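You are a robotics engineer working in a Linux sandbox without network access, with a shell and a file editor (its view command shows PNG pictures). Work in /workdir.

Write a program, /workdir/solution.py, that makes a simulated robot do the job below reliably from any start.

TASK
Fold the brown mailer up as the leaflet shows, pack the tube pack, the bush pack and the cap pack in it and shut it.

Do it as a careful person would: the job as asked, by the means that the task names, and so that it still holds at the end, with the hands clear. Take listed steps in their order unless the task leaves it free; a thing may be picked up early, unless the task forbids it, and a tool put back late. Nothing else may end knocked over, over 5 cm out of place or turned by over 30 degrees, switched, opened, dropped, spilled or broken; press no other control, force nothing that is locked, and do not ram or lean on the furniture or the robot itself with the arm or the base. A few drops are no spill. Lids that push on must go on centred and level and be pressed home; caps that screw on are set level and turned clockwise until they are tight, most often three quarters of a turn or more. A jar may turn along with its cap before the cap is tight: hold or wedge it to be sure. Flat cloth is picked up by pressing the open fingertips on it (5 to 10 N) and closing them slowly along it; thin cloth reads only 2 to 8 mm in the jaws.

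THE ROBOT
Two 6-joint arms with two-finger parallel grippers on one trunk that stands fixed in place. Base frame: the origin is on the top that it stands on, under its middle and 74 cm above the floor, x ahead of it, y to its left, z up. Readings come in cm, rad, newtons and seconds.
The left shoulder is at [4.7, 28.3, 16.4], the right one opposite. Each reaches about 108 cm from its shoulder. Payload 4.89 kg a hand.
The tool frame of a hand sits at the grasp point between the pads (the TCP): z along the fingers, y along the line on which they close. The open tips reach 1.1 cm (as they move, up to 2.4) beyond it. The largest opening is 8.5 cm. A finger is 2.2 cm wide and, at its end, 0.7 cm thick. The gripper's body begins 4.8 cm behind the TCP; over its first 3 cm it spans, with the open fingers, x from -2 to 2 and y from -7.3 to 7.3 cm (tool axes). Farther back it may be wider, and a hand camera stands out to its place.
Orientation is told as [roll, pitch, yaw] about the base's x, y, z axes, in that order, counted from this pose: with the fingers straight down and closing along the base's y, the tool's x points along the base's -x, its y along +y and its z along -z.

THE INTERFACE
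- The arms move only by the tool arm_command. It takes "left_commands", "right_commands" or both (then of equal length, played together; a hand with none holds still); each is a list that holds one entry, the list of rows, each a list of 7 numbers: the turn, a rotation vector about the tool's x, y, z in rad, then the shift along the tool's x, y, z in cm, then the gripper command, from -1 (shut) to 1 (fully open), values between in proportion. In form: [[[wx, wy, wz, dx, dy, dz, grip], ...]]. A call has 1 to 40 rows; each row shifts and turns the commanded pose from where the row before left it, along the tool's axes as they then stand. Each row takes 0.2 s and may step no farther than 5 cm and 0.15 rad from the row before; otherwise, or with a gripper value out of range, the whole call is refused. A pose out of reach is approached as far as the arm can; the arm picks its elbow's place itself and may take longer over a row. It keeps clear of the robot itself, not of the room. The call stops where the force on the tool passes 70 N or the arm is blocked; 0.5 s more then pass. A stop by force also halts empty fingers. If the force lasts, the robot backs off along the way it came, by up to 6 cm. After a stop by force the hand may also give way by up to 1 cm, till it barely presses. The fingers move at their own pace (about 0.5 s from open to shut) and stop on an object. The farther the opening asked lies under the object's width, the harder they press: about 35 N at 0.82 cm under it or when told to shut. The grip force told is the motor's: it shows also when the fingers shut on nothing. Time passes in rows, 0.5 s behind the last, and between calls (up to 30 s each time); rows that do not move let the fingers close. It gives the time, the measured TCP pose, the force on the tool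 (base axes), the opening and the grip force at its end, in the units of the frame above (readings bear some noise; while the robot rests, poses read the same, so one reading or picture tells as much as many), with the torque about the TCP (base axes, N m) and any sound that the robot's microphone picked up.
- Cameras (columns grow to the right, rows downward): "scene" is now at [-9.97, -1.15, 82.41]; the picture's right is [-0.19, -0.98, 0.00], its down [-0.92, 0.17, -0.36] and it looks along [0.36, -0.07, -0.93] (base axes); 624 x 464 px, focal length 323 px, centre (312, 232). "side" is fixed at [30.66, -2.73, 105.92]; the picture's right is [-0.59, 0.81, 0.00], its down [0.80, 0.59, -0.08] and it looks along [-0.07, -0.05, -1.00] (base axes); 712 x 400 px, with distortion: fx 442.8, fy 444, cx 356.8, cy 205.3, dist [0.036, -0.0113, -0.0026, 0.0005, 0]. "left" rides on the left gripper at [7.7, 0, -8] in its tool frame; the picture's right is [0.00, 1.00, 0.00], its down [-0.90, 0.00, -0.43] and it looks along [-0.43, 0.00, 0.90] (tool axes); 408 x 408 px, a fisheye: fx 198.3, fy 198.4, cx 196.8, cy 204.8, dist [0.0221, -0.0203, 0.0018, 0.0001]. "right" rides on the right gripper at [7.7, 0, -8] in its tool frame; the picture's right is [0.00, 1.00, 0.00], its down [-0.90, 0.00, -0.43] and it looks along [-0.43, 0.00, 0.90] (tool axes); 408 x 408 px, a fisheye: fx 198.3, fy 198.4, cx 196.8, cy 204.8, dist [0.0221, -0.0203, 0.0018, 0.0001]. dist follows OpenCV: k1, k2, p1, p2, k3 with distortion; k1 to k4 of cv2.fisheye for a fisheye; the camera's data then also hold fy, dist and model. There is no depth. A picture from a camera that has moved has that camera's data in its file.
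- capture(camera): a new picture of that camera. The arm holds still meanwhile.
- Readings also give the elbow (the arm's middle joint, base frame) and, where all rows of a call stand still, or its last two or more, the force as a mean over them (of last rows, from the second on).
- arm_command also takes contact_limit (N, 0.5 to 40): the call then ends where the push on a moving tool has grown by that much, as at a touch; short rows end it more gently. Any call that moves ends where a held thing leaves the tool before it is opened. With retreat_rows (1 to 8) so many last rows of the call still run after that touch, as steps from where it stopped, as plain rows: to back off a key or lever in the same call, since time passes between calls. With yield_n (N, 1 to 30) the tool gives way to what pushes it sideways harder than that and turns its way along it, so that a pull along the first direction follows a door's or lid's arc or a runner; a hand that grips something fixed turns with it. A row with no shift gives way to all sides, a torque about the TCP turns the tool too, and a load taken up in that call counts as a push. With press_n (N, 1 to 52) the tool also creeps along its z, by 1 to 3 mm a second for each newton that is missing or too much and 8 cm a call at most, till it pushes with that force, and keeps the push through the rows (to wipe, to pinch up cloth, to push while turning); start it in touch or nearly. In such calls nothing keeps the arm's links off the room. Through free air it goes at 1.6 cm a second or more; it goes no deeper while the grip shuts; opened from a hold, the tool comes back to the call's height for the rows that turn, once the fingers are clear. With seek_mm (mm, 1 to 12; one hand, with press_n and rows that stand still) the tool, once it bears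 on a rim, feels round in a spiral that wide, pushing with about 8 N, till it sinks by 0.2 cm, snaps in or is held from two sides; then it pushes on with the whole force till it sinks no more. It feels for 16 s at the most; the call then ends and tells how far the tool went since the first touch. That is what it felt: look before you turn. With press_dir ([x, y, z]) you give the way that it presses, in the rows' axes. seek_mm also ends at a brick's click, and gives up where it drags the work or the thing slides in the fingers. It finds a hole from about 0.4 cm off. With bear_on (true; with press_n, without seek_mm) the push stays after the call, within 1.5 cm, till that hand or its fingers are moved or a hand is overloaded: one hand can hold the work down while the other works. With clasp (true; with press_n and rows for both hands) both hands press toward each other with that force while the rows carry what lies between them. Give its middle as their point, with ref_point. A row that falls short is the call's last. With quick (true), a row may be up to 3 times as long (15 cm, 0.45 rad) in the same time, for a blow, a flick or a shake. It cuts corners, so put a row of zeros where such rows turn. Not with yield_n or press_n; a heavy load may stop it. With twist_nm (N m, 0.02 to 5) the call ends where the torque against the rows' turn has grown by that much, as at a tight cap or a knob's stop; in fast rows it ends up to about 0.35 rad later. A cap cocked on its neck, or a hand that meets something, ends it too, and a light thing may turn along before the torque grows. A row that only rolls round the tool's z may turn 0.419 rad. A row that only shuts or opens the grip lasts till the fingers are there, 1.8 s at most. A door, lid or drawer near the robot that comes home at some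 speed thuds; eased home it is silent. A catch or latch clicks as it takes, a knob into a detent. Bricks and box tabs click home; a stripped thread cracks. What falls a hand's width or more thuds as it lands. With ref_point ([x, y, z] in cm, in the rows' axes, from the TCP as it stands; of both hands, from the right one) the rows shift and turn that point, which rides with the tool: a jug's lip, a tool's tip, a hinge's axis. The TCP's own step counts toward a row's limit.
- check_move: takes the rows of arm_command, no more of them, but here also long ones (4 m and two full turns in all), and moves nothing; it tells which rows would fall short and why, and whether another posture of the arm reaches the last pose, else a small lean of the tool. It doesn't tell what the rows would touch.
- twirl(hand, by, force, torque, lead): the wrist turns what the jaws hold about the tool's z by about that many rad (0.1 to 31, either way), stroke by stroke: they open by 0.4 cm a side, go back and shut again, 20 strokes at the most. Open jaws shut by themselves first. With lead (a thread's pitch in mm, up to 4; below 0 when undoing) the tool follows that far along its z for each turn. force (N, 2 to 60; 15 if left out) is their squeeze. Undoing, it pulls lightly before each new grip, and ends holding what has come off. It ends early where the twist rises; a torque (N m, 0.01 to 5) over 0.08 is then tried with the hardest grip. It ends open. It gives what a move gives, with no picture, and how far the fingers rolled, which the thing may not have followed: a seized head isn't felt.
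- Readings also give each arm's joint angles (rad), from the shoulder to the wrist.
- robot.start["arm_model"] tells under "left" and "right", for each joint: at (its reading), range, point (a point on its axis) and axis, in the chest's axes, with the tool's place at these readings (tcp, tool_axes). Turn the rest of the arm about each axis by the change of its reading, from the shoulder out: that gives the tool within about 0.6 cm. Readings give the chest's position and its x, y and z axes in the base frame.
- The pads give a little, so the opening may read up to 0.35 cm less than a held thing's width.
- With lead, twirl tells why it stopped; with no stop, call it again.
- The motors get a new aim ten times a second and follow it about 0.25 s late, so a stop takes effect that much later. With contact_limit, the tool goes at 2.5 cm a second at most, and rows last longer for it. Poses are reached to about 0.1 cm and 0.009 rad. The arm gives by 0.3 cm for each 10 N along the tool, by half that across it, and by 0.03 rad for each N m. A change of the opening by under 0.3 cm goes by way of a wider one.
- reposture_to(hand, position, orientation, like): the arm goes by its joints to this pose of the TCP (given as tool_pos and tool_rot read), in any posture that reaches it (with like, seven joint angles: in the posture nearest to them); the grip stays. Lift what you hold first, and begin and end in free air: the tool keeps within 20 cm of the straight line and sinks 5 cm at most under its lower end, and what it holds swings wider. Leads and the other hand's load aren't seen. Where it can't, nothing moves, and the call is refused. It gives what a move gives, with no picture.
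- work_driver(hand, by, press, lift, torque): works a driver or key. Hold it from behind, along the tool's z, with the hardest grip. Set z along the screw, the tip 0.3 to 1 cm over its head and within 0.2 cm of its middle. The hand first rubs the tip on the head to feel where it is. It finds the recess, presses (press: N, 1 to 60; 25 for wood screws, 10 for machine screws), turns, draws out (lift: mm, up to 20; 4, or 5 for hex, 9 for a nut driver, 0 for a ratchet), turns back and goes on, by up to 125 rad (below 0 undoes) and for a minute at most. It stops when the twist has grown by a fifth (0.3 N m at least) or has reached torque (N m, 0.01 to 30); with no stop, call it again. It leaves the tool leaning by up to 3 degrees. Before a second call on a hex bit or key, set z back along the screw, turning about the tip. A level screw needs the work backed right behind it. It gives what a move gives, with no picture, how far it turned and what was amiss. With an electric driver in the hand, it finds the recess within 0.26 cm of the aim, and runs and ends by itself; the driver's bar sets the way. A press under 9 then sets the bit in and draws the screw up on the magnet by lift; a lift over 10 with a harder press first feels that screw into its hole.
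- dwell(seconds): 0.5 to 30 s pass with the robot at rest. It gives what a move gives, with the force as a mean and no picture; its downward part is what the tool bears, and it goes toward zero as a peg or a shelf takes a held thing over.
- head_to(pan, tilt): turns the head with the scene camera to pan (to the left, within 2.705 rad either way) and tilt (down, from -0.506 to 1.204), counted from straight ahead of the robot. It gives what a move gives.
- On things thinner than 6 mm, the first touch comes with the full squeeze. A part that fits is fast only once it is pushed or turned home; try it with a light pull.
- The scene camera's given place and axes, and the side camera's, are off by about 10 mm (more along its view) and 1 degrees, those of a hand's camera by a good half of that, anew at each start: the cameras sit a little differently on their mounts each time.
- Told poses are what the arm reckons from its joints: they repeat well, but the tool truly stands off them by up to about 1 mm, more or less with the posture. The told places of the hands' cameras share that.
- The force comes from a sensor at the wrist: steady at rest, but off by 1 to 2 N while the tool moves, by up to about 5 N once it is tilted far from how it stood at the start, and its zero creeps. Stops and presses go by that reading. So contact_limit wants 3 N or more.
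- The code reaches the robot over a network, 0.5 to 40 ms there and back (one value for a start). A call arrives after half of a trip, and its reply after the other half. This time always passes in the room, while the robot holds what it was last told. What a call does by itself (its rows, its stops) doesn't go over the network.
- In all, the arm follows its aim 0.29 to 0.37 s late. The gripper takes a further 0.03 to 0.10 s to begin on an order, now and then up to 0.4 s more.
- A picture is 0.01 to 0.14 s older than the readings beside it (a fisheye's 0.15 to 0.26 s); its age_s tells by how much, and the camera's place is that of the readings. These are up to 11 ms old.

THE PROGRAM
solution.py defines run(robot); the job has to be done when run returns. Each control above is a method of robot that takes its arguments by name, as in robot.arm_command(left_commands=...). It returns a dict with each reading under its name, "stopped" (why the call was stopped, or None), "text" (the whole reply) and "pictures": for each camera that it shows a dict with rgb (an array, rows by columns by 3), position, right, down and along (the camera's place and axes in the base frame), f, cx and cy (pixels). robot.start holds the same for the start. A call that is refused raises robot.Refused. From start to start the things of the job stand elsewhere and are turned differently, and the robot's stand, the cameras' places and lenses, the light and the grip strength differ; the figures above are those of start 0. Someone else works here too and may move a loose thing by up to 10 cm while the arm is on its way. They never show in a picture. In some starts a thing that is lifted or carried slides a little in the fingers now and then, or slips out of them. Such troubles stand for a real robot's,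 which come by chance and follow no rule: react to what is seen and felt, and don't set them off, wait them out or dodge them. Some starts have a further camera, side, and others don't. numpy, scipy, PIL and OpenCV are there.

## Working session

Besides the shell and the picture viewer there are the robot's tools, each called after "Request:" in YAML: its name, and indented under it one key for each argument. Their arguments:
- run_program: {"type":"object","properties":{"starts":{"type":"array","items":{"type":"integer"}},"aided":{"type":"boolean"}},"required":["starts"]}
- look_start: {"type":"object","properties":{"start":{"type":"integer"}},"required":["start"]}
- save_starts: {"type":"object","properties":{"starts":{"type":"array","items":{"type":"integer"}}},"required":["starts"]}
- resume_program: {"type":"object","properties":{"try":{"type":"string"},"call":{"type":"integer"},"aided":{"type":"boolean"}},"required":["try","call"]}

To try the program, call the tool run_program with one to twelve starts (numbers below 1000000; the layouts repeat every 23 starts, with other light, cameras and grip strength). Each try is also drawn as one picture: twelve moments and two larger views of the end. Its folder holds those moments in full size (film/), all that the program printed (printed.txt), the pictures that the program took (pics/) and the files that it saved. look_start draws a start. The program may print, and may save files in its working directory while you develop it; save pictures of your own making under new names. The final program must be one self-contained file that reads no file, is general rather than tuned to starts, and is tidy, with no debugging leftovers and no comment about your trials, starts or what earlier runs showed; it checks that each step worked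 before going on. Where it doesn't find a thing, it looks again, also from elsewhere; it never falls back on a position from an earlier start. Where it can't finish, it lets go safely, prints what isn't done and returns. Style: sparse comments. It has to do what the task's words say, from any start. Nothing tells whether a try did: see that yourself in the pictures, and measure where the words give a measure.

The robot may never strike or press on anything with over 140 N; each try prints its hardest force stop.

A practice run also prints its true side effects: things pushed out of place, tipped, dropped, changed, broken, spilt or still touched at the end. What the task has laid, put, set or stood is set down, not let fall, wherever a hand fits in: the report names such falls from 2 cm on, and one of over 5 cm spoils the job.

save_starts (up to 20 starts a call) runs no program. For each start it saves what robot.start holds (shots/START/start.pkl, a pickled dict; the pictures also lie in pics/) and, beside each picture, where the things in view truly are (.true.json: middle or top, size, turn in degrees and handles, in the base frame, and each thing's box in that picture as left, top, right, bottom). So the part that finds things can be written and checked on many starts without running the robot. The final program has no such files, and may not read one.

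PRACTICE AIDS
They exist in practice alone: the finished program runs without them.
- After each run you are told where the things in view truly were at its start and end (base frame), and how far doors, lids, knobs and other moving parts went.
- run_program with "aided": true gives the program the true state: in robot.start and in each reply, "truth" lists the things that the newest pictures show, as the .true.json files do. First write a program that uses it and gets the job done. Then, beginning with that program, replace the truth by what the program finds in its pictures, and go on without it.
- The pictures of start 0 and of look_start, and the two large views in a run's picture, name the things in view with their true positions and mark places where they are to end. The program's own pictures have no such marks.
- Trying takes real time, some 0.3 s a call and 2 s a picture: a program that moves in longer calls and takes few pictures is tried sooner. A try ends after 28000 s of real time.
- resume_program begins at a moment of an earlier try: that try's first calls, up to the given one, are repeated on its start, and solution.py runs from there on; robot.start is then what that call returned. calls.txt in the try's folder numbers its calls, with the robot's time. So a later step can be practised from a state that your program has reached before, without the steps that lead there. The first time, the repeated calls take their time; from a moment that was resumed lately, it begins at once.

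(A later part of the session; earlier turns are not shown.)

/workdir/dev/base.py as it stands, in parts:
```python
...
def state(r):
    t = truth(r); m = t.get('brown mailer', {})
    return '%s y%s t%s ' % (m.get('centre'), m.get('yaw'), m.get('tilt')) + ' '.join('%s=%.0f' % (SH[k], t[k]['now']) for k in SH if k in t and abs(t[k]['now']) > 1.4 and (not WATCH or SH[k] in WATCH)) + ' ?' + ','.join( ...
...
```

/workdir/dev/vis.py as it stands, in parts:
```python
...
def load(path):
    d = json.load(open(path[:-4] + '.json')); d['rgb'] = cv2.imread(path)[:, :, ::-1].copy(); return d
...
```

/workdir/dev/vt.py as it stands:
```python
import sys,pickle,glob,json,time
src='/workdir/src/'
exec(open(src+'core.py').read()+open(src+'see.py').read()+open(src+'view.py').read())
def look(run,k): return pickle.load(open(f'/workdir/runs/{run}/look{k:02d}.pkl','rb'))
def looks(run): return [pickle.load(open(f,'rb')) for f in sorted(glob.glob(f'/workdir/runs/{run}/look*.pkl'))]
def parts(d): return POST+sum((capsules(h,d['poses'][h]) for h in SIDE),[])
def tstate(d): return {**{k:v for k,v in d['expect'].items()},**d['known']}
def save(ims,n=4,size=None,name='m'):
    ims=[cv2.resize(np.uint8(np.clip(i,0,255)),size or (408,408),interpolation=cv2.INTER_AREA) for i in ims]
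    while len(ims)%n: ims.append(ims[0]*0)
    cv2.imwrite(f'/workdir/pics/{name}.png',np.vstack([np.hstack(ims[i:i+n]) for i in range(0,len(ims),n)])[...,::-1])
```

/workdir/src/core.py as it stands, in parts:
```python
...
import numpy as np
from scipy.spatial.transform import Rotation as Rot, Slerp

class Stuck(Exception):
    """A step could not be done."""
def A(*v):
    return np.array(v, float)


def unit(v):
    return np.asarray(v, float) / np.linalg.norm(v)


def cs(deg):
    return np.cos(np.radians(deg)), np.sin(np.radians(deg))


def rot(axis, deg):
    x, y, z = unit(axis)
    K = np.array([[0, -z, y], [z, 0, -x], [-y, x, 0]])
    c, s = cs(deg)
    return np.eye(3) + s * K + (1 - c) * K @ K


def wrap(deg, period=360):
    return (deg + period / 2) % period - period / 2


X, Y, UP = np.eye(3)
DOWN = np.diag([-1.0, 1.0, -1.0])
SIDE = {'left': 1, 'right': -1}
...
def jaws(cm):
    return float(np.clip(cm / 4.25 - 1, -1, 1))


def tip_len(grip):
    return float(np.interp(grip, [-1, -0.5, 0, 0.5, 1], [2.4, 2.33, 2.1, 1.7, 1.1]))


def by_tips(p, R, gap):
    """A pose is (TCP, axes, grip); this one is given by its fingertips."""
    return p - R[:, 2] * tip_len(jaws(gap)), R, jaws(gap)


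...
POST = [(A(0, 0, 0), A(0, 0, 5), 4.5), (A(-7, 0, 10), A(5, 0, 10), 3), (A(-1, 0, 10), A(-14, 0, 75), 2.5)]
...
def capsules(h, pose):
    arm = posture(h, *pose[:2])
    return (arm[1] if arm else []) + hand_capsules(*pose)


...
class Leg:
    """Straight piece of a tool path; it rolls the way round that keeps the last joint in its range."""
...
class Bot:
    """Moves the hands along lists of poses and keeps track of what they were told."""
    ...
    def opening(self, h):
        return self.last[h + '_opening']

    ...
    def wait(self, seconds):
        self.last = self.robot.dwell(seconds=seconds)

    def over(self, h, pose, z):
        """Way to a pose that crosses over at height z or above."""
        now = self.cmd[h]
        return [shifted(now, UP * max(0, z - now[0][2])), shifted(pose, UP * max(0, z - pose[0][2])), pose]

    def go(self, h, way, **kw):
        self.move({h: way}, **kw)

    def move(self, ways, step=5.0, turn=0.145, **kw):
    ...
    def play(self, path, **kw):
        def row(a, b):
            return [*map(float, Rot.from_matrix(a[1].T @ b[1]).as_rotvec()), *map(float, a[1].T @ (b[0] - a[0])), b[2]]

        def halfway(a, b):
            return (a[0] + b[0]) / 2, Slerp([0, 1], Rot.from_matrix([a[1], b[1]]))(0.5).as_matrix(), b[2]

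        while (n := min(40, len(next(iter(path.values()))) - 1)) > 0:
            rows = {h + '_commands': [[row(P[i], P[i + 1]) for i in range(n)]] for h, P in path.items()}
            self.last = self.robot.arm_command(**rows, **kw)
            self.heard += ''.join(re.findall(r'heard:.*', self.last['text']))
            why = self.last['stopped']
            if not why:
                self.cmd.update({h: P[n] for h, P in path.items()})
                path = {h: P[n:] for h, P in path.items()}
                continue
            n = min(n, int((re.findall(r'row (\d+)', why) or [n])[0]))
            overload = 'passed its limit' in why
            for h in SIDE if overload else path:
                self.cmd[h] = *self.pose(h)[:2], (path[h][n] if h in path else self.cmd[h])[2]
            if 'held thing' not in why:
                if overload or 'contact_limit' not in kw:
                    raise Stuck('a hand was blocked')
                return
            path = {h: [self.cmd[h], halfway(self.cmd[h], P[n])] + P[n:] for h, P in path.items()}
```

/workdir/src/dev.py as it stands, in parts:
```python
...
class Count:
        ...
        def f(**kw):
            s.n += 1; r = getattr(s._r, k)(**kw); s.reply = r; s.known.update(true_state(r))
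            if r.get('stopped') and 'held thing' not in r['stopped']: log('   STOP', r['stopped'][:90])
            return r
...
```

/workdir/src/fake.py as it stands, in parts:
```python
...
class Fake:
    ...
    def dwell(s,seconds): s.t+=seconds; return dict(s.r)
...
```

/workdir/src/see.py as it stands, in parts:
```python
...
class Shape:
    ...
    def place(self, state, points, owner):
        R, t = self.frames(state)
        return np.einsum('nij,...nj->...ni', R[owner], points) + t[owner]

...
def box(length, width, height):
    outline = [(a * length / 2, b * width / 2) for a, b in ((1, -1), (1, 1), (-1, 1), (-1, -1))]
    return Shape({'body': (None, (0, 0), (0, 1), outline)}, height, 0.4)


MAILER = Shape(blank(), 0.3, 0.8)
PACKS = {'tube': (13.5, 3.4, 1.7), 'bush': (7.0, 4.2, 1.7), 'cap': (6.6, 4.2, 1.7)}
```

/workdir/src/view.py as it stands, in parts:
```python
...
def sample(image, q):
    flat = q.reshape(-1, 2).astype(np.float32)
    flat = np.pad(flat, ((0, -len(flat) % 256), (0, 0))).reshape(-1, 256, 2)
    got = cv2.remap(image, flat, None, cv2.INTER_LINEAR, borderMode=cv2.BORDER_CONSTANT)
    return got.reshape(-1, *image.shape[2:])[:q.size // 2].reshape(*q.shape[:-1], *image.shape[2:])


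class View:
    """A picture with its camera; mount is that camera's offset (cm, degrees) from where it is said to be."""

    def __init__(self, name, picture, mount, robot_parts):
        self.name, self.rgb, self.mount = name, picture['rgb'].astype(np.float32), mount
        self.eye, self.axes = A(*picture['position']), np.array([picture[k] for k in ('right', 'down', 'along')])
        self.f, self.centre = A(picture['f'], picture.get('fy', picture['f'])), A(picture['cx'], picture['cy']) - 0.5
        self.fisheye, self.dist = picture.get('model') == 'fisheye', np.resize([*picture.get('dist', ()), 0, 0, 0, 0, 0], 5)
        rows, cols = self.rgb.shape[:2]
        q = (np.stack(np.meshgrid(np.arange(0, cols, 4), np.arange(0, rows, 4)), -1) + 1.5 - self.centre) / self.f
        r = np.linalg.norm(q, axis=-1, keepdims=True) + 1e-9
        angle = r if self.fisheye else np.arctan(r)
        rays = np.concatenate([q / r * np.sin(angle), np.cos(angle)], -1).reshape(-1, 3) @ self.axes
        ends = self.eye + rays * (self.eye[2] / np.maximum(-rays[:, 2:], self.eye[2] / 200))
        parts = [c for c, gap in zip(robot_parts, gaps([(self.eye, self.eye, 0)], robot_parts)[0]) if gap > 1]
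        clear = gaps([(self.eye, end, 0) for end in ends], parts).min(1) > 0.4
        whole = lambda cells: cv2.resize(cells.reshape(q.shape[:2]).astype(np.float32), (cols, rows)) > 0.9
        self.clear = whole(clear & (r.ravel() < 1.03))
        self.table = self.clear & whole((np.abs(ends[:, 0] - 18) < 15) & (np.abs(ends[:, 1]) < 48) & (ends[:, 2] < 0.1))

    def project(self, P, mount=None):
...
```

View /workdir/pics/m.png

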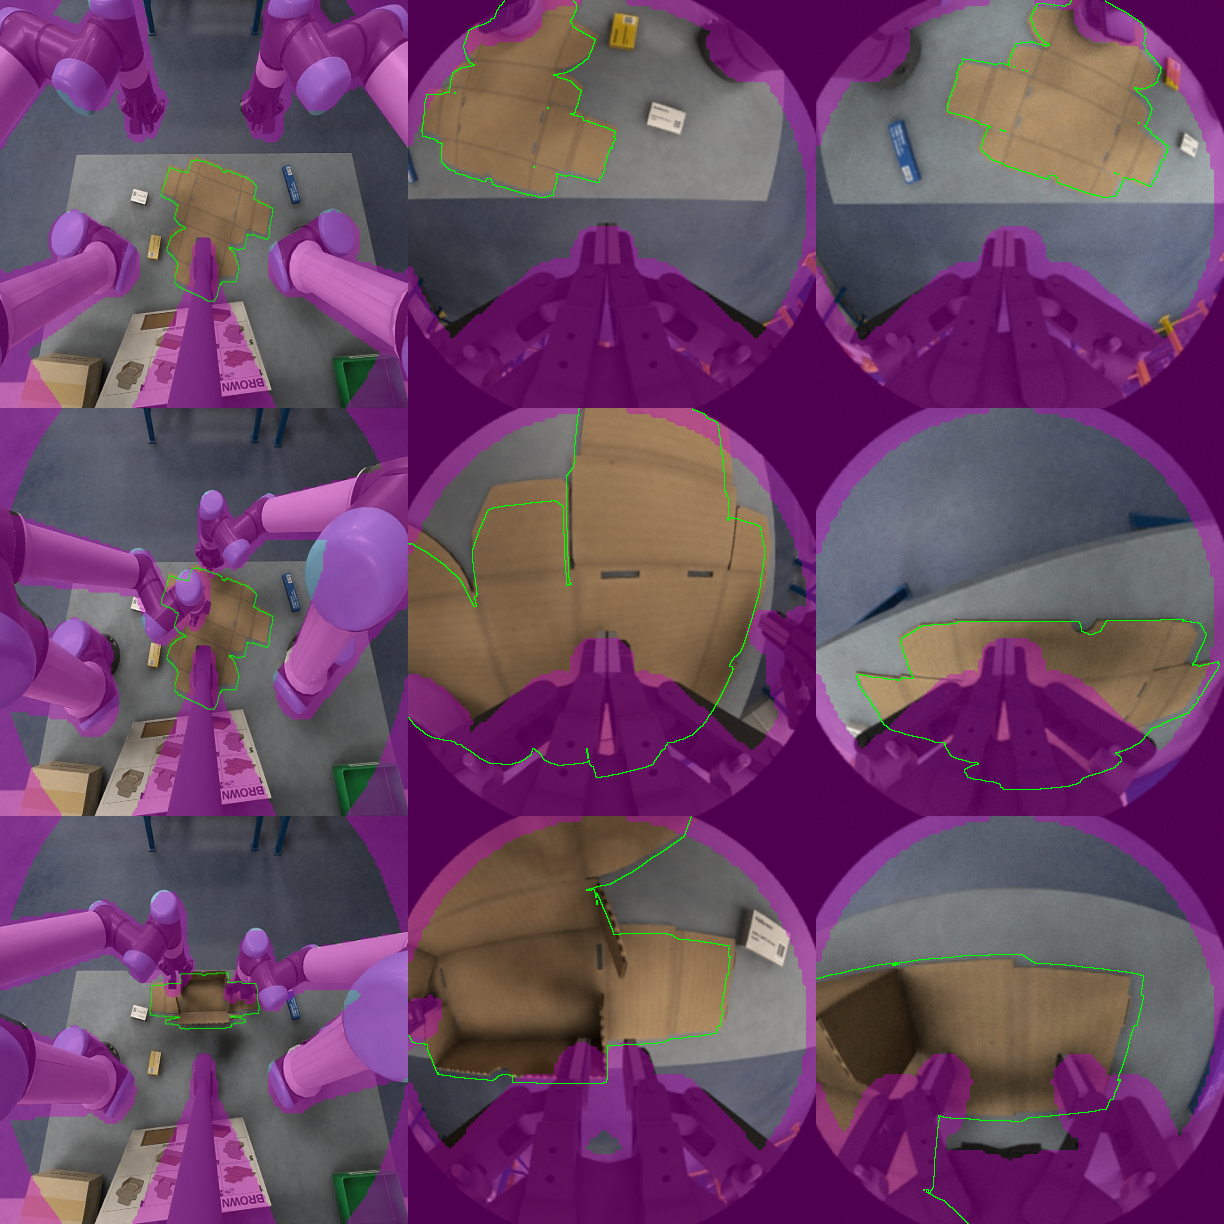

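```bash
cd /workdir/src; python3 - <<'E'
s=open('view.py').read()
s=s.replace("""    def __init__(self, name, picture, mount, robot_parts):
        self.name, self.rgb, self.mount = name, picture['rgb'].astype(np.float32), mount
""","""    def __init__(self, name, picture, mount, robot_parts):
        self.name, self.mount, self.paint = name, mount, {}
        self.rgb = cv2.GaussianBlur(picture['rgb'].astype(np.float32), (0, 0), 0.7)
""")
s+='''
    def grey(self):
        """Colour of the bare table."""
        seen = self.rgb[self.table]
        plain = seen[(np.ptp(seen, axis=1) < 0.27 * seen.max(1)) & (seen.sum(1) > 150)]
        return np.median(plain, 0) if len(plain) > 500 else None

    def classify(self, grey):
        rgb = self.rgb / grey.astype(np.float32)
        light = rgb.mean(-1) + 0.01
        warm = (rgb[..., 0] - rgb[..., 2]) / (3 * light)
        ramp = lambda x, a, b: np.clip((x - a) / (b - a), 0, 1).astype(np.float32)
        grow = lambda mask, n: cv2.dilate(mask.astype(np.uint8), np.ones((n, n), np.uint8)) > 0
        self.known = (self.clear & ~grow((light < 0.42) & (warm < 0.1) & (warm > -0.15) | (light < 0.1), 3)).astype(np.float32)
        yellow = ramp(warm, 0.24, 0.36) * ramp(light, 0.3, 0.5)
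        self.paint['mailer'] = ramp(warm, 0, 0.18) * ~grow(yellow > 0.7, 5)
        self.light, self.warm = light, warm

    def evidence(self, name):
        return (2 * self.paint[name] - 1) * self.known

    def edges(self, name, shape, state, reach):
        """Points of the shape's silhouette, their normals in the picture and where the edge is seen along those."""
        faces = shape.faces()
        P = shape.place(state, faces, shape.owner)
        q = self.project(P)
        n = (self.project(shape.place(state, faces[0] + 0.1 * shape.along, shape.owner)) - q[0]) @ [[0, 1], [-1, 0]]
        n /= np.linalg.norm(n, axis=1, keepdims=True) + 1e-9
        scale = np.linalg.norm(P[0] - self.eye, axis=1) / self.f[0]
        mask, found = shape.mask(self, state).astype(np.float32), []
        for out in (n, -n):
            face = (q * out).sum(-1).argmax(0)
            p = q[face, np.arange(len(n))]
            free = sample(mask, p + 2 * out) + sample(mask, p + 3.5 * out) < 0.2
            i = np.flatnonzero(free & shape.normal.any(1) & (sample(self.known, p) > 0.5) & (scale > 0.035))
            if not len(i):
                continue
            step = np.clip(reach / scale[i] / 16, 0.35, 2.5)[:, None]
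            s = np.arange(-22, 23) * step
            line = p[i, None] + s[..., None] * out[i, None]
            ink, known = sample(self.paint[name], line), sample(self.known, line) > 0.9
            a, b, k = ink[:, 6:-6], ink[:, 7:-5], known[:, 1:-11] & known[:, 6:-6] & known[:, 12:]
            falls = (a >= 0.5) & (b < 0.5) & (ink[:, 1:-11] > 0.6) & (ink[:, 12:] < 0.4) & k
            where = s[:, 6:-6] + step * (a - 0.5) / np.maximum(a - b, 1e-6)
            where = where[np.arange(len(i)), np.where(falls, np.abs(where), 1e3).argmin(1)]
            i, where = i[falls.any(1)], where[falls.any(1)]
            found.append((i, face[i], out[i], (p[i] * out[i]).sum(1) + where, scale[i]))
        return [np.concatenate(x) for x in zip(*found)]


def fit(name, shape, views, state, spread, reaches, mounts=None):
    """Move the free entries of a state (and the mounts) until the shape's silhouette lies on the edges seen."""
    keys, mounts, faces = list(spread), mounts or {}, shape.faces()
    x = A(*(state.get(k, 0) for k in keys), *(m for mount in mounts.values() for m in mount))
    prior = np.r_[x[:len(keys)], np.zeros(6 * len(mounts))]
    sigma = A(*spread.values(), *(0.8 if camera == 'scene' else 0.45 for camera in mounts for _ in range(6)))
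    unpack = lambda x: ({**state, **dict(zip(keys, x))}, dict(zip(mounts, x[len(keys):].reshape(-1, 6))))
    for reach in reaches:
        seen = [(v, e) for v in views if (e := v.edges(name, shape, unpack(x)[0], reach)) and len(e[0])]
        if not seen:
            return state, np.inf

        def misses(x):
            now, mount = unpack(x)
            P = shape.place(now, faces, shape.owner)
            return np.concatenate([((v.project(P[face, i], mount.get(v.name)) * n).sum(1) - at) * scale
                                   for v, (i, face, n, at, scale) in seen])

        noise = np.concatenate([0.08 + 0.7 * e[4] for _, e in seen])
        r = misses(x)
        J = np.array([(misses(x + 0.01 * e) - r) / 0.01 for e in np.eye(len(x))]).T
        d = np.zeros(len(x))
        for _ in range(6):
            w = 0.25 / noise ** 2 / (1 + ((r + J @ d) / np.maximum(noise, reach / 3)) ** 2) ** 2
            H = J.T @ (w[:, None] * J) + np.diag(sigma ** -2)
            d = -np.linalg.solve(H, J.T @ (w * r) + (x - prior) / sigma ** 2)
        x = x + d
        for camera, mount in unpack(x)[1].items():
            mounts[camera][:] = mount
    doubt = np.sqrt(np.diag(np.linalg.inv(H)))
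    return unpack(x)[0], dict(zip(keys, doubt))
'''
open('view.py','w').write(s)
E
cd ../dev; cat >> vt.py <<'E'
def mkviews(d,mounts,greys,cams=('scene','left','right')):
    V=[View(c,d['pics'][c],mounts[c],parts(d)) for c in cams if c in d['pics']]
    for v in V:
        if v.name not in greys: greys[v.name]=v.grey()
        v.classify(greys[v.name])
    return V
def draw(v,state,shape=None,name='mailer',reach=None):
    shape=shape or MAILER
    im=v.rgb.copy(); im[v.known<0.5]*=0.5; M=shape.mask(v,state); im[cv2.morphologyEx(M,cv2.MORPH_GRADIENT,np.ones((2,2),np.uint8))>0]=(0,255,0)
    if v.name=='scene': im=im[60:300,190:430]
    return im
def ortho(views,state,lim=(-26,26,-14,32),res=0.05,z=0.3,power=4):
    u,w=np.meshgrid(np.arange(lim[0],lim[1],res),np.arange(lim[3],lim[2],-res)); P=np.stack([u,w,u*0+z],-1)@rot(UP,state['yaw']).T+A(state['x'],state['y'],0)
    acc=0;W=1e-30
    for v in views:
        q=v.project(P); d=np.linalg.norm(P-v.eye,axis=-1); k=sample(v.known,q)*(v.f[0]/d*(v.eye[2]/d))**power
        acc=acc+k[...,None]*sample(np.dstack([v.paint['mailer'],v.light]),q); W=W+k
    return acc/W[...,None]
RUNS=('043_start46','043_start49','043_start60','043_start65')
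E
cat > t2.py <<'E'
exec(open('vt.py').read())
np.set_printoptions(precision=2,suppress=True,linewidth=150)
O=[]
for run in RUNS:
    L=looks(run); mounts={c:np.zeros(6) for c in ('scene','left','right')}; greys={}
    V=sum((mkviews(d,mounts,greys) for d in L[:3]),[])
    T={k:L[0]['known'][k] for k in ('x','y','yaw')}
    t=time.time(); s,doubt=fit('mailer',MAILER,V,T,dict(x=5,y=5,yaw=10),(2,1.2,0.8,0.5,0.4,0.4),mounts)
    print(run,A(*[s[k]-T[k] for k in T]),A(*doubt.values()),'%.1fs'%(time.time()-t),*mounts.values())
    O.append(ortho([v for v in V if v.name!='scene'],s))
O=np.nanmean(O,0); np.save('/tmp/ortho.npy',O)
im=np.dstack([O[...,1]*170,O[...,1]*170,O[...,1]*170*(1-0.6*O[...,0])]).clip(0,255).astype(np.uint8).copy()
for name,(_,_,_,out) in MAILER.panels.items(): cv2.polylines(im,[np.int32([((u+26)*20,(32-v)*20) for u,v in out])],True,(255,0,0),1)
cv2.imwrite('/workdir/pics/m.png',im[...,::-1])
E
python3 t2.py
```

```text
043_start46 [ 0.02 -0.1  -0.45] [0.04 0.04 0.15] 0.3s [-0.43  0.63  0.92  0.61 -0.38 -0.37] [ 0.59  0.04 -1.23 -0.09  0.03 -0.29] [ 0.4   0.36  0.47 -0.28 -0.27  0.36]
043_start49 [ 0.24  0.13 -0.23] [0.05 0.05 0.15] 0.3s [-0.1   0.98 -0.38  0.04  0.21  0.07] [-0.19  0.68  0.77 -0.24 -0.01 -0.56] [ 0.26 -0.15 -0.78 -0.18  0.47  0.2 ]
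043_start60 [ 0.02 -0.11 -0.25] [0.04 0.05 0.15] 0.3s [ 0.36  0.48 -0.29  0.88 -0.45 -0.02] [-0.53  0.08  0.51  0.09  0.08  0.02] [ 0.52  0.09 -0.65  0.13 -0.24 -0.27]
043_start65 [-0.06  0.05 -0.09] [0.04 0.05 0.16] 0.4s [ 0.38  0.52  1.79  0.43  0.01 -0.46] [-0.21  0.55 -0.32 -0.5  -0.26 -0.68] [-0.16 -0.24 -0.47  0.22  0.38  0.23]
```

View /workdir/pics/m.png

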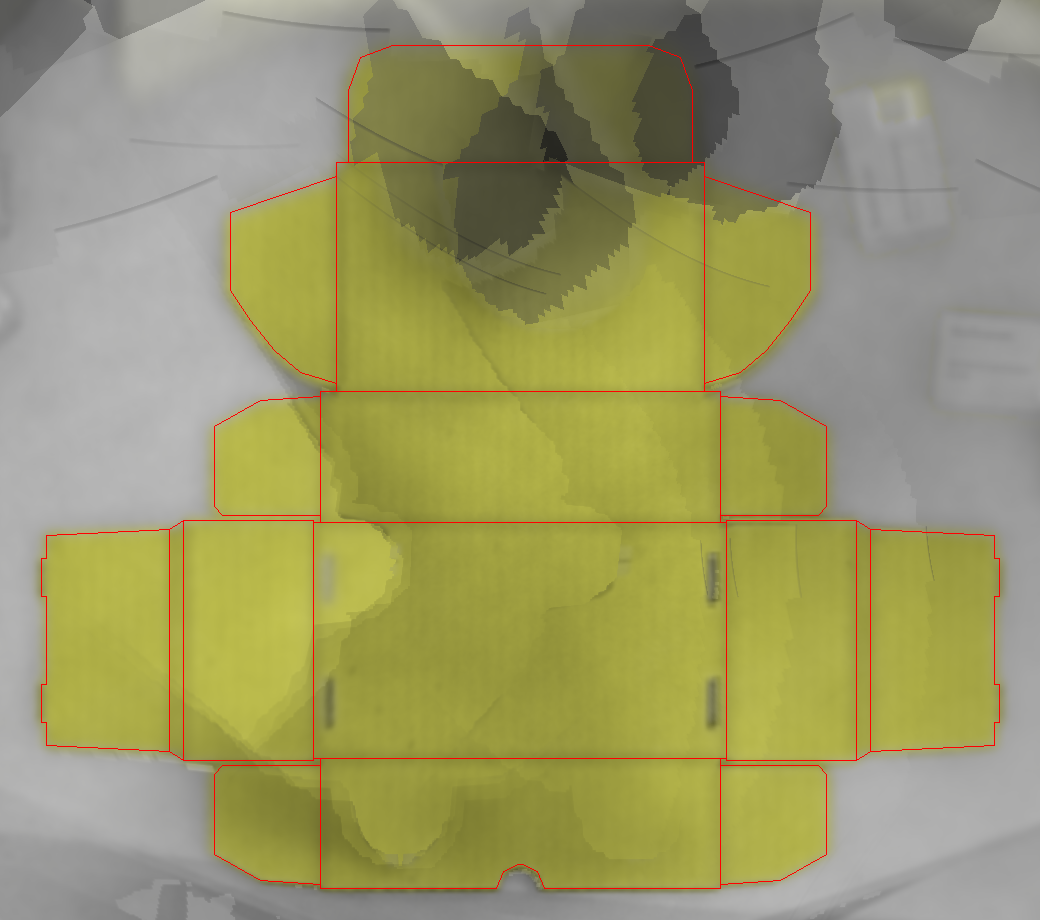

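```bash
cd /workdir/dev; cat > t3.py <<'E'
exec(open('vt.py').read())
import os
rows={k:[] for k in PACKS}; G=[]
for n in sorted(map(int,os.listdir('/workdir/shots'))):
    s=pickle.load(open(f'/workdir/shots/{n}/start.pkl','rb'))
    poses={h:(A(*s[h+'_tool_pos']),Rot.from_euler('xyz',s[h+'_tool_rot']).as_matrix()@DOWN,1) for h in SIDE}
    for c in ('scene','left','right'):
        v=View(c,s['pictures'][c],np.zeros(6),parts(dict(poses=poses))); g=v.grey()
        if g is not None: G.append((n,c,g.round(),(g[0]-g[2])/g.sum(),(2*g[1]-g[0]-g[2])/g.sum()))
        for t in json.load(open(f'/workdir/shots/{n}/pics/000_{c}.true.json'))['things']:
            k=t['name'].split()[0]
            if k in PACKS and c=='scene':
                q=v.project(A(*t['centre'])); im=cv2.getRectSubPix(np.uint8(s['pictures'][c]['rgb']),(50,50),tuple(map(float,q))); rows[k].append(cv2.resize(im,(100,100),interpolation=cv2.INTER_CUBIC))
print(len(G),'warm',np.round(np.percentile([g[3] for g in G],[0,10,50,90,100]),3),'green',np.round(np.percentile([g[4] for g in G],[0,10,50,90,100]),3),np.percentile([g[2].mean() for g in G],[0,10,50,90,100]))
save(sum([r[:24]+[r[0]*0]*(24-len(r[:24])) for r in rows.values()],[]),12,(100,100))
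E
python3 t3.py
```

```text
78 warm [-0.072 -0.048 -0.02   0.012  0.06 ] green [-0.012 -0.003  0.01   0.023  0.065] [ 81.          99.13333435 117.         130.56667175 151.        ]
```

View /workdir/pics/m.png

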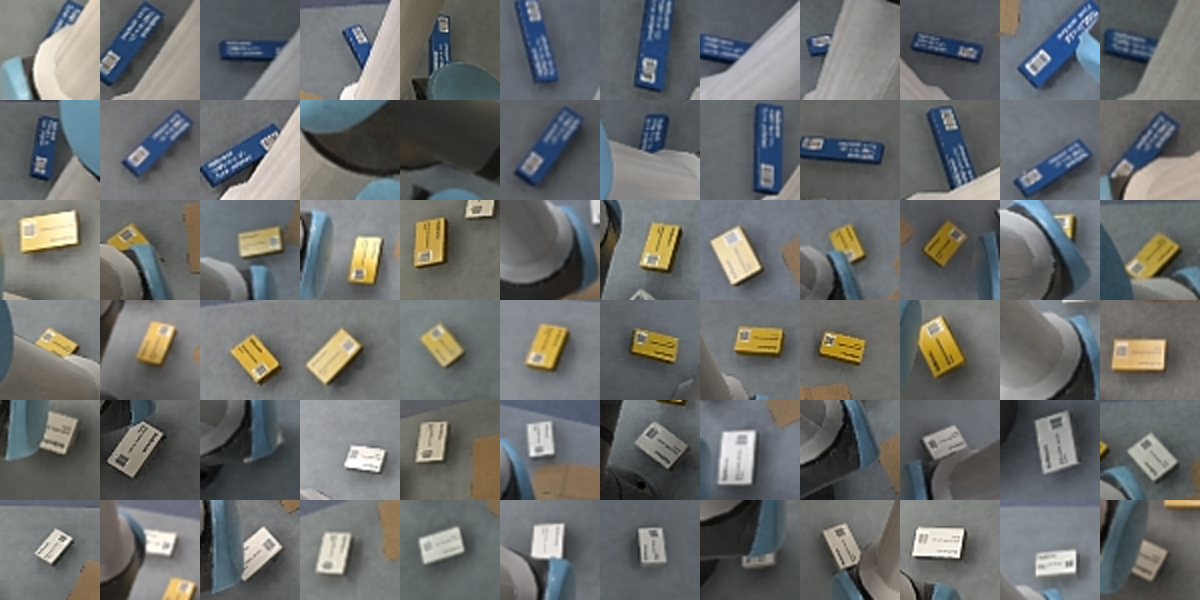

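```bash
cd /workdir/src; python3 - <<'E'
s=open('view.py').read()
a=s.index("    def classify"); b=s.index("    def evidence")
s=s[:a]+'''    def classify(self, grey):
        """Paint each thing's likelihood from 0 to 1, and mark where the picture tells anything."""
        ramp = lambda x, a, b: np.clip((x - a) / (b - a), 0, 1).astype(np.float32)
        grow = lambda mask, n: cv2.dilate(mask.astype(np.uint8), np.ones((n, n), np.uint8)) > 0
        rgb = self.rgb / grey.astype(np.float32)
        light = rgb.mean(-1) + 0.01
        warm = (rgb[..., 0] - rgb[..., 2]) / (3 * light)
        self.known = (self.clear & ~grow((light < 0.4) & (np.abs(warm + 0.03) < 0.13) | (light < 0.1), 3)).astype(np.float32)
        ground = np.where(self.top & (self.known > 0) & (warm > -0.1), light, 1)[::4, ::4]
        ground = cv2.medianBlur(np.uint8(ground.clip(0, 2.5) * 100), 31 if self.fisheye else 13) / np.float32(100)
        bright = light / cv2.resize(ground + 0.01, light.shape[::-1])
        yellow = np.maximum(ramp(warm, 0.24, 0.36) * ramp(light, 0.3, 0.5), ramp(warm, 0.06, 0.12) * ramp(bright, 1.35, 1.6))
        self.paint = {'mailer': ramp(warm, 0, 0.18) * ~grow(yellow > 0.7, 5), 'bush': yellow, 'tube': ramp(warm, -0.13, -0.33),
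                      'cap': ramp(bright, 1.1, 1.45) * ramp(np.abs(warm - 0.02), 0.1, 0.06)}

'''+s[b:]
s=s.replace("""        self.table = self.clear & whole((np.abs(ends[:, 0] - 18) < 15) & (np.abs(ends[:, 1]) < 48) & (ends[:, 2] < 0.1))
""","""        self.top = self.clear & whole((np.abs(ends[:, 0] - 15) < 25) & (np.abs(ends[:, 1]) < 62) & (ends[:, 2] < 0.1))
        self.table = self.clear & whole((np.abs(ends[:, 0] - 18) < 15) & (np.abs(ends[:, 1]) < 48) & (ends[:, 2] < 0.1))
""")
s=s.replace("return state, np.inf","return state, spread")
s+='''

def search(name, views, points, weights, cells, yaws):
    """The place and turn at which weighted points best match a thing's paint, and that match."""
    best, evidence = (-np.inf, None), [(v, v.evidence(name)) for v in views]
    for yaw in yaws:
        P = cells[:, None] + points @ rot(UP, yaw).T
        score = sum(sample(e, v.project(P)) for v, e in evidence) @ weights
        i = score.argmax()
        best = max(best, (score[i], dict(x=cells[i, 0], y=cells[i, 1], yaw=yaw)), key=lambda b: b[0])
    return best[::-1]


def grid(x, y, dx, dy, step):
    return np.array([(x + a, y + b, 0) for a in np.arange(-dx, dx + 0.01, step) for b in np.arange(-dy, dy + 0.01, step)])


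def overlap(name, shape, views, state):
    """Area (cm2) of the shape's silhouettes that has its paint, less the area that has not; and the area seen."""
    total = np.zeros(2)
    for v in views:
        mask = shape.mask(v, state) > 0
        pixel = (np.clip(np.linalg.norm(v.eye - (state['x'], state['y'], 3)), 20, 70) / v.f[0]) ** 2
        known = v.known[mask]
        total += pixel * A(((2 * v.paint[name][mask] - 1) * known).sum(), known.sum())
    return total


def track_mailer(views, state, unsure=(), mounts=None):
    """Refine the expected state; the unsure creases may be at any angle. None if the mailer is not seen."""
    pose = dict(x=3, y=3, yaw=8)
    if 'x' in state:
        wide = [(grid(state['x'], state['y'], 12, 12, 1.2), state['yaw'] + np.arange(-30, 31, 6))]
    else:
        wide = []
    wide.append((grid(24, 0, 22, 26, 1.7), np.arange(-180, 180, 7.5)))
    results = []
    for area in [None] * ('x' in state) + wide:
        now = dict(state)
        if area:
            body = MAILER.place({**state, 'x': 0, 'y': 0, 'yaw': 0}, MAILER.fill[::2, :3], MAILER.fill[::2, 3].astype(int))
            now.update(search('mailer', views[:3], body, np.ones(len(body)), *area)[0])
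        for key in unsure:
            angles = np.arange(0, 111, 7.5)
            match = [overlap('mailer', MAILER, views, {**now, key: a})[0] - 0.08 * abs(a - state.get(key, 0)) for a in angles]
            now[key] = angles[np.argmax(match)]
        spread = {k: 6 if now.get(k) or 'ear' in k[0] else 1 for k in list(MAILER.panels)[1:]}
        now, _ = fit('mailer', MAILER, views, now, {**pose, **{k: s / 4 for k, s in spread.items() if s > 1}}, (2.5, 1.5), mounts)
        now, doubt = fit('mailer', MAILER, views, now, {**pose, **{k: s for k, s in spread.items() if s > 1}}, (1.2, 0.8, 0.5, 0.4), mounts)
        good, seen = overlap('mailer', MAILER, views, now)
        results.append((good / (seen + 20), now, doubt))
        if results[-1][0] > 0.8:
            break
    return max(results, key=lambda r: r[0])


def find_pack(name, views, near=None, reach=12):
    """Pose of a pack lying on the table or in the mailer, and how well it matches."""
    length, width, height = PACKS[name]
    shape = box(*PACKS[name])
    top = np.array([(a * length, b * width, height) for a in np.linspace(-0.42, 0.42, 7) for b in (-0.33, 0, 0.33)])
    edge = shape.normal.any(1)
    ring = (shape.rim + 1.3 * shape.normal)[edge][::3] + UP * height / 2
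    weights = np.r_[np.full(len(top), 1 / len(top)), np.full(len(ring), -1 / len(ring))]
    cells = grid(near['x'], near['y'], reach, reach, 0.5) if near else grid(18, 0, 30, 68, 0.7)
    body = top[:, None] * (0.4, 0.4, 1)
    score = sum(sample(v.paint[name] * v.known, v.project(cells + body[::4])) for v in views).sum(0)
    state, match = search(name, views, np.vstack([top, ring]), weights, cells[np.argsort(-score)[:600]], np.arange(0, 180, 9))
    state, doubt = fit(name, shape, views, state, dict(x=1, y=1, yaw=10), (1.0, 0.7, 0.5, 0.4))
    good, seen = overlap(name, shape, views, state)
    return state, match, good / (seen + 1), doubt
'''
open('view.py','w').write(s)
E
cd ../dev; cat > t4.py <<'E'
exec(open('vt.py').read())
np.set_printoptions(precision=2,suppress=True,linewidth=150)
def short(k): return k[:2].upper() if isinstance(k, str) else ''.join(w[0] for w in k[0].split()).upper() + '+-'[k[1] < 0]
for run in sys.argv[1:] or RUNS:
    L=looks(run); mounts={c:np.zeros(6) for c in ('scene','left','right')}; greys={}
    V=sum((mkviews(d,mounts,greys) for d in L[:2]),[])
    t=time.time(); q,s,doubt=track_mailer(V,{},(),mounts); T=L[0]['known']
    print(run,'q%.2f'%q,A(*[s[k]-T[k] for k in ('x','y','yaw')]),'%.1fs'%(time.time()-t),*mounts.values())
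    things={**L[0]['things'],**L[1]['things']}
    for p in PACKS:
        t=time.time(); st,match,qq,doubt=find_pack(p,V); tt=things[p+' pack']
        print('  ',p,A(st['x']-tt['centre'][0],st['y']-tt['centre'][1],wrap(st['yaw']-tt['yaw'],180)),'match %.2f q %.2f'%(match,qq),A(*doubt.values()),'%.1fs'%(time.time()-t))
    for k,d in enumerate(L[2:],2):
        if run[-2:]=='65' and k>3: break
        V=mkviews(d,mounts,greys); t=time.time(); q,s,doubt=track_mailer(V,d['expect']); T=d['known']
        print('  ',k,'q%.2f'%q,'was',A(*[d['expect'][k]-T[k] for k in ('x','y','yaw')]),A(*[s[k]-T[k] for k in ('x','y','yaw')]),A(*list(doubt.values())[:3]),'%.1fs'%(time.time()-t),' '.join('%s %.0f/%.0f'%(short(n),s.get(n,0),T[n]) for n in d['seen'] if n not in('x','y','yaw') and abs(s.get(n,0)-T[n])>5))
E
python3 t4.py
```

```text
043_start46 q0.90 [ 0.01 -0.08 -0.44] 1.0s [-0.42  0.41  0.85  0.47 -0.41 -0.4 ] [ 0.54  0.04 -1.22 -0.08  0.1  -0.23] [ 0.4   0.37  0.51 -0.27 -0.24  0.33]
   tube [-0.19  0.19 -2.12] match 3.49 q -0.28 [0.09 0.09 0.91] 0.3s
   bush [-0.19  0.12  1.37] match 6.88 q 0.18 [0.07 0.11 2.2 ] 0.2s
   cap [ 0.21 -0.03 -1.15] match 4.18 q -0.13 [0.13 0.11 3.06] 0.2s
   2 q0.94 was [0. 0. 0.] [ 0.03 -0.09 -0.49] [0.04 0.08 0.19] 0.1s 
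   3 q0.92 was [0. 0. 0.] [ 0.05 -0.07 -0.46] [0.04 0.05 0.13] 0.1s 
   4 q0.93 was [ 0.3  0.1 -1. ] [-0.1   0.01  0.19] [0.07 0.08 0.18] 0.1s 
   5 q0.91 was [0.  0.1 0. ] [-0.02 -0.03  0.3 ] [0.04 0.07 0.14] 0.1s 
   6 q0.93 was [-0.4  0.  -2. ] [ 0.06  0.07 -0.64] [0.04 0.08 0.15] 0.1s 
   7 q0.89 was [-1.  -0.1  3. ] [-0.18  0.   -0.16] [0.07 0.06 0.2 ] 0.1s 
   8 q0.88 was [0. 0. 0.] [-0.11 -0.03 -0.19] [0.07 0.06 0.19] 0.1s 
   9 q0.90 was [-1.   0.3  0. ] [-0.14 -0.07 -0.26] [0.07 0.07 0.22] 0.1s 
   10 q0.94 was [-0.8  0.1  0. ] [ 0.05 -0.07 -0.2 ] [0.09 0.07 0.26] 0.1s T+ 90/59 I+ 90/120
   11 q0.94 was [ 0.1 -0.1  0. ] [-0.11 -0.19 -0.19] [0.11 0.1  0.34] 0.1s T+ 90/60 I+ 90/119
   12 q0.97 was [0.1 0.  0. ] [-0.09 -0.19 -0.  ] [0.23 0.09 0.32] 0.1s T+ 90/60 I+ 90/120 O- 90/51 T- 90/34 I- 90/76
043_start49 q0.90 [ 0.22  0.11 -0.23] 1.0s [-0.02  0.84 -0.41 -0.05  0.18  0.09] [-0.36  0.63  0.57 -0.33  0.23 -0.52] [ 0.27 -0.06 -0.66 -0.01  0.51  0.2 ]
   tube [-0.02 -0.31 -0.81] match 3.86 q -0.29 [0.12 0.08 1.12] 0.3s
   bush [-0.18  0.   -0.94] match 5.71 q -0.01 [0.1  0.08 2.2 ] 0.2s
   cap [0.04 0.12 0.13] match 9.19 q 0.43 [0.05 0.08 1.44] 0.2s
   2 q0.91 was [0. 0. 0.] [ 0.21  0.12 -0.21] [0.04 0.06 0.15] 0.1s 
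   3 q0.91 was [0. 0. 0.] [ 0.24  0.12 -0.04] [0.04 0.05 0.12] 0.1s 
   4 q0.94 was [0.2 0.  0. ] [0.19 0.44 0.03] [0.05 0.06 0.15] 0.1s 
   5 q0.90 was [0. 0. 0.] [ 0.01  0.11 -0.14] [0.04 0.06 0.15] 0.1s 
   6 q0.91 was [-0.5  0.  -1. ] [0.01 0.05 0.09] [0.04 0.07 0.14] 0.1s FE+ 86/92
   7 q0.86 was [-0.8  0.   2. ] [0.02 0.02 0.26] [0.07 0.06 0.19] 0.1s 
   8 q0.90 was [-1.1  0.2  0. ] [0.01 0.07 0.15] [0.06 0.06 0.2 ] 0.1s 
   9 q0.94 was [0.4 0.  0. ] [ 0.13  0.01 -0.  ] [0.08 0.09 0.25] 0.1s T+ 90/83 I+ 90/97
   10 q0.94 was [0.  0.1 0. ] [ 0.26  0.32 -0.26] [0.11 0.08 0.41] 0.1s T+ 90/83 I+ 90/97
   11 q0.96 was [0.  0.1 0. ] [ 0.05 -0.08 -0.15] [0.18 0.1  0.31] 0.1s T+ 90/82 I+ 90/98
   12 q0.91 was [0. 0. 0.] [ 0.1   0.24 -0.92] [0.15 0.06 0.23] 0.1s T+ 90/81
   13 q0.94 was [-0.4  0.  -1. ] [ 0.18  0.   -0.55] [0.14 0.05 0.5 ] 0.1s T+ 90/80 I+ 90/99 T- 90/84
   14 q0.89 was [0.5 0.1 1. ] [ 0.09  0.19 -0.27] [0.06 0.07 0.29] 0.1s T+ 90/80 I+ 90/99 T- 90/83 I- 90/96
043_start60 q0.88 [ 0.05 -0.05 -0.26] 1.0s [ 0.21  0.3  -0.3   0.78 -0.4  -0.03] [-0.43  0.08  0.56  0.09  0.05  0.02] [ 0.41  0.12 -0.55  0.12 -0.12 -0.27]
   tube [-0.06 -0.27  0.22] match 3.56 q -0.20 [0.08 0.12 0.98] 0.3s
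   bush [0.5  0.49 2.51] match 3.67 q -0.48 [0.26 0.24 4.34] 0.2s
   cap [ 0.04 -0.06  0.01] match 6.36 q 0.37 [0.08 0.09 2.04] 0.2s
   2 q0.93 was [0. 0. 0.] [ 0.06 -0.15 -0.29] [0.05 0.09 0.19] 0.1s 
   3 q0.91 was [0. 0. 0.] [ 0.1  -0.13 -0.31] [0.05 0.06 0.15] 0.1s 
   4 q0.93 was [-0.2  0.1 -1. ] [-0.04 -0.1  -0.64] [0.07 0.06 0.19] 0.1s 
   5 q0.89 was [0. 0. 1.] [-0.01  0.    0.22] [0.04 0.06 0.14] 0.1s 
   6 q0.92 was [-0.4  0.  -1. ] [-0.02  0.03  0.35] [0.04 0.07 0.14] 0.1s FE+ 86/92
   7 q0.86 was [-1.  0.  2.] [-0.07  0.2  -0.24] [0.08 0.07 0.22] 0.1s 
   8 q0.87 was [0. 0. 0.] [-0.03  0.01  0.  ] [0.07 0.06 0.19] 0.1s 
   9 q0.89 was [-1.6  0.3  0. ] [-0.02  0.08 -0.21] [0.06 0.07 0.2 ] 0.1s TU 0/5
   10 q0.93 was [-0.8  0.   0. ] [ 0.06 -0.05  0.1 ] [0.09 0.08 0.26] 0.1s T+ 90/59 I+ 90/121
   11 q0.95 was [0.1 0.1 0. ] [-0.03  0.05  0.33] [0.12 0.1  0.3 ] 0.1s T+ 90/60 I+ 90/119
   12 q0.97 was [ 0.1 -0.1  0. ] [ 0.   -0.21  0.67] [0.19 0.11 0.3 ] 0.1s T+ 90/60 I+ 90/120 O- 92/50 T- 90/36 I- 90/76
   13 q0.61 was [ -2.6  -9.1 -16. ] [ 0.25  0.06 -0.14] [0.14 0.25 0.8 ] 1.2s BA 82/69 BE+ 90/73 O+ 90/49 T+ 90/32 I+ 90/74 BE- 90/73
043_start65 q0.89 [-0.04  0.08 -0.24] 1.0s [ 0.28  0.32  1.76  0.31  0.04 -0.34] [-0.14  0.77 -0.37 -0.32 -0.27 -0.55] [ 0.   -0.14 -0.53  0.31  0.21  0.23]
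   tube [-0.25  0.13 -2.13] match 3.90 q -0.24 [0.13 0.06 0.87] 0.3s
   bush [ 0.06  0.08 -0.68] match 4.51 q -0.25 [0.07 0.13 2.25] 0.2s
   cap [-0.02  0.07  6.22] match 3.99 q 0.23 [0.13 0.13 4.01] 0.2s
   2 q0.92 was [0. 0. 0.] [-0.15  0.07 -0.23] [0.05 0.07 0.19] 0.1s 
   3 q0.89 was [0. 0. 0.] [ 0.05  0.1  -0.23] [0.05 0.06 0.14] 0.1s FR 31/0
```

```bash
cd /workdir/src; cp job.py ../dev/job_v1.py; python3 - <<'E'
s=open('core.py').read()
a=s.index("        def halfway(a, b):"); b=s.index("        while (n := min(40")
s=s[:a]+s[b:]
s=s.replace("""            path = {h: [self.cmd[h], halfway(self.cmd[h], P[n])] + P[n:] for h, P in path.items()}
""","""            path = {h: [Leg(h, self.cmd[h], P[n]).at(f / 4) for f in range(4)] + P[n:] for h, P in path.items()}
""")
s=s.replace("import Rotation as Rot, Slerp","import Rotation as Rot")
s=s.replace("""        self.last = self.robot.dwell(seconds=seconds)
""","""        self.last = self.robot.dwell(seconds=seconds)
        self.heard += ''.join(re.findall(r'heard:.*', self.last['text']))
""")
open('core.py','w').write(s)
s=open('view.py').read()
s=s.replace("""    good, seen = overlap(name, shape, views, state)
    return state, match, good / (seen + 1), doubt
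""","""    return state if match > 0.9 else None


class Eyes:
    def __init__(self, robot, bot):
        self.robot, self.bot = robot, bot
        self.mounts = {camera: np.zeros(6) for camera in ('scene', 'left', 'right')}
        self.greys = {}

    def views(self):
        self.bot.wait(0.5)
        parts = POST + [c for h in SIDE for c in capsules(h, self.bot.pose(h))]
        views = [View(c, self.robot.capture(camera=c)['pictures'][c], mount, parts) for c, mount in self.mounts.items()]
        for v in views:
            grey = v.grey()
            first = self.greys.setdefault(v.name, np.full(3, 115.0) if grey is None else grey)
            v.classify(first if grey is None else first * np.clip(grey.sum() / first.sum(), 0.75, 1.3))
        return views
""")
s=s.replace("""        results.append((good / (seen + 20), now, doubt))
        if results[-1][0] > 0.8:
            break
    return max(results, key=lambda r: r[0])
""","""        results.append((good / (seen + 20), now))
        if results[-1][0] > 0.78:
            break
    return max(results, key=lambda r: r[0])
""")
s=s.replace("""    state, doubt = fit(name, shape, views, state, dict(x=1""","""    state, _ = fit(name, shape, views, state, dict(x=1""")
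open('view.py','w').write(s)
E
cat > job.py <<'E'


# ---------------------------------------------------------------- the job

WORK = 29.5
PARKS = np.array([(38, 30, 30), (50, 52, 30), (34, 78, 30)], float)
SLOTS = {'tube': (0, -0.3), 'bush': (4.3, -1.1), 'cap': (-4.3, -1.1)}


def hand(m):
    """Side m = 1 of the mailer belongs to the left hand, m = -1 to the right."""
    return 'left' if m > 0 else 'right'


def placed(state):
    return state['x'], state['y'], state['yaw']


def park_pose(h, i=0):
    return PARKS[i] * (1, SIDE[h], 1), DOWN, 1


def nearest_park(h, p):
    return int(np.linalg.norm(PARKS[:, :2] - (p[0], SIDE[h] * p[1]), axis=1).argmin())


class Folder:
    """The folding moves. Poses are given in the mailer's frame, mirrored for m = -1."""

    def __init__(self, robot):
        self.robot, self.bot = robot, Bot(robot)
        self.eyes = Eyes(robot, self.bot)
        self.state, self.holds, self.clicks, self.retry = {}, {}, {1: 0, -1: 0}, 0

    def at(self, u, v, z, cam, az=0, lean=0, pitch=0, gap=0, m=1, where=None):
        """Fingertips at a point, the hand's camera towards cam, its wrist leaning towards az and pitched to the front."""
        if m < 0:
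            u, cam, az = -u, 180 - cam, 180 - az
        x, y, yaw = where or placed(self.state)
        M, (c, s) = rot(UP, yaw), cs(az)
        R = M @ rot((-s, c, 0), lean) @ rot(X, pitch) @ rot(UP, cam + 180) @ DOWN
        return by_tips(A(x, y, 0) + M @ A(u, v, z), R, gap)

    def angle(self, crease):
        return self.state.get(crease, 0)

    def look(self, *unsure):
        self.views = self.eyes.views()
        match, state = track_mailer(self.views, self.state, unsure)
        if match < 0.55:
            raise Stuck('the mailer is not seen as expected')
        self.state = state

    def approach(self, plan, z):
        """Take the hands to the poses that plan() gives, again if the mailer is no longer where it was."""
        for _ in range(3):
            before = A(*placed(self.state))
            self.bot.move({h: self.bot.over(h, pose, z) for h, pose in plan().items()})
            self.look()
            moved = np.abs((A(*placed(self.state)) - before) * (1, 1, 0.3)).max()
            if moved < 1:
                return
            if moved > 2.5:
                break
        raise Stuck('the mailer has moved')

    def park(self, **spots):
        ways = {}
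        for h, i in spots.items():
            j = nearest_park(h, self.bot.cmd[h][0])
            chain = [park_pose(h, k) for k in range(j, i, 1 if i > j else -1)] + [park_pose(h, i)]
            ways[h] = self.bot.over(h, chain[0], 30) + chain[1:]
        self.bot.move(ways)

    def free(self, *hands):
        for h in hands:
            if h in self.holds:
                self.holds.pop(h)()

    def withdraw(self, h, back=8):
        p, R, _ = self.bot.pose(h)
        grip = jaws(self.bot.opening(h) + 2.2)
        self.bot.go(h, [(p, R, grip)] * 2 + [(p - back * R[:, 2], R, grip)], step=3)

    def off_centre(self):
        x, y, yaw = placed(self.state)
        return not -1.2 < x - WORK < 2.8 or abs(y) > 2 or abs(wrap(yaw - 90)) > 7

    # ---- lifting a flat panel by its edge

    def edge(self, hinge, out, r, m=1):
        """Poses of a finger's flat side on a panel's edge, by the panel's angle and the push in cm."""
        def pose(a, push, z=0.0):
            c, s = cs(a)
            u, v = A(*hinge) + A(*cs(out)) * (r * c + 1.1 - push + 0.2 * s)
            return self.at(u, v, z + (r - 0.008 * a) * s, out, m=m)
        return pose

    def lift(self, h, edge, fresh=True):
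        bot, force = self.bot, 14 + 3 * self.retry
        bot.go(h, [edge(0, -2.2, 1)])
        bot.go(h, [edge(0, -2.2, 0.05)] * 2, step=0.3)
        z = bot.pose(h)[0][2] - tip_len(-1) - 0.3
        push, outward = force / 30, unit(edge(0, 0)[0] - edge(0, 1)[0])
        bot.go(h, [edge(0, -0.8, z), edge(0, push, z), edge(0, push, z)], step=0.3)
        for _ in range(4 * fresh):
            felt = bot.force(h) @ outward
            if felt > 0.85 * force:
                break
            push += (force - felt) / 30 if felt > 5 else 0.45
            bot.go(h, [edge(0, push, z)] * 2, step=0.3)
        bot.go(h, [edge(a, push + 0.002 * a, z) for a in (*np.arange(1.5, 16, 2), *range(18, 89, 5))])
E
grep -n "edge(0, 2.2" ../dev/job_v1.py
```

```text
55:        bot.go(h, [edge(0, 2.2, 1)])
56:        bot.go(h, [edge(0, 2.2, 0.05)] * 2, step=0.3)
59:        bot.go(h, [edge(0, 2.2, 0.7), edge(0, -0.8, 0.7)])
189:        bot.go(w, bot.over(w, edge(0, 2.2, 1.2), 11))
```

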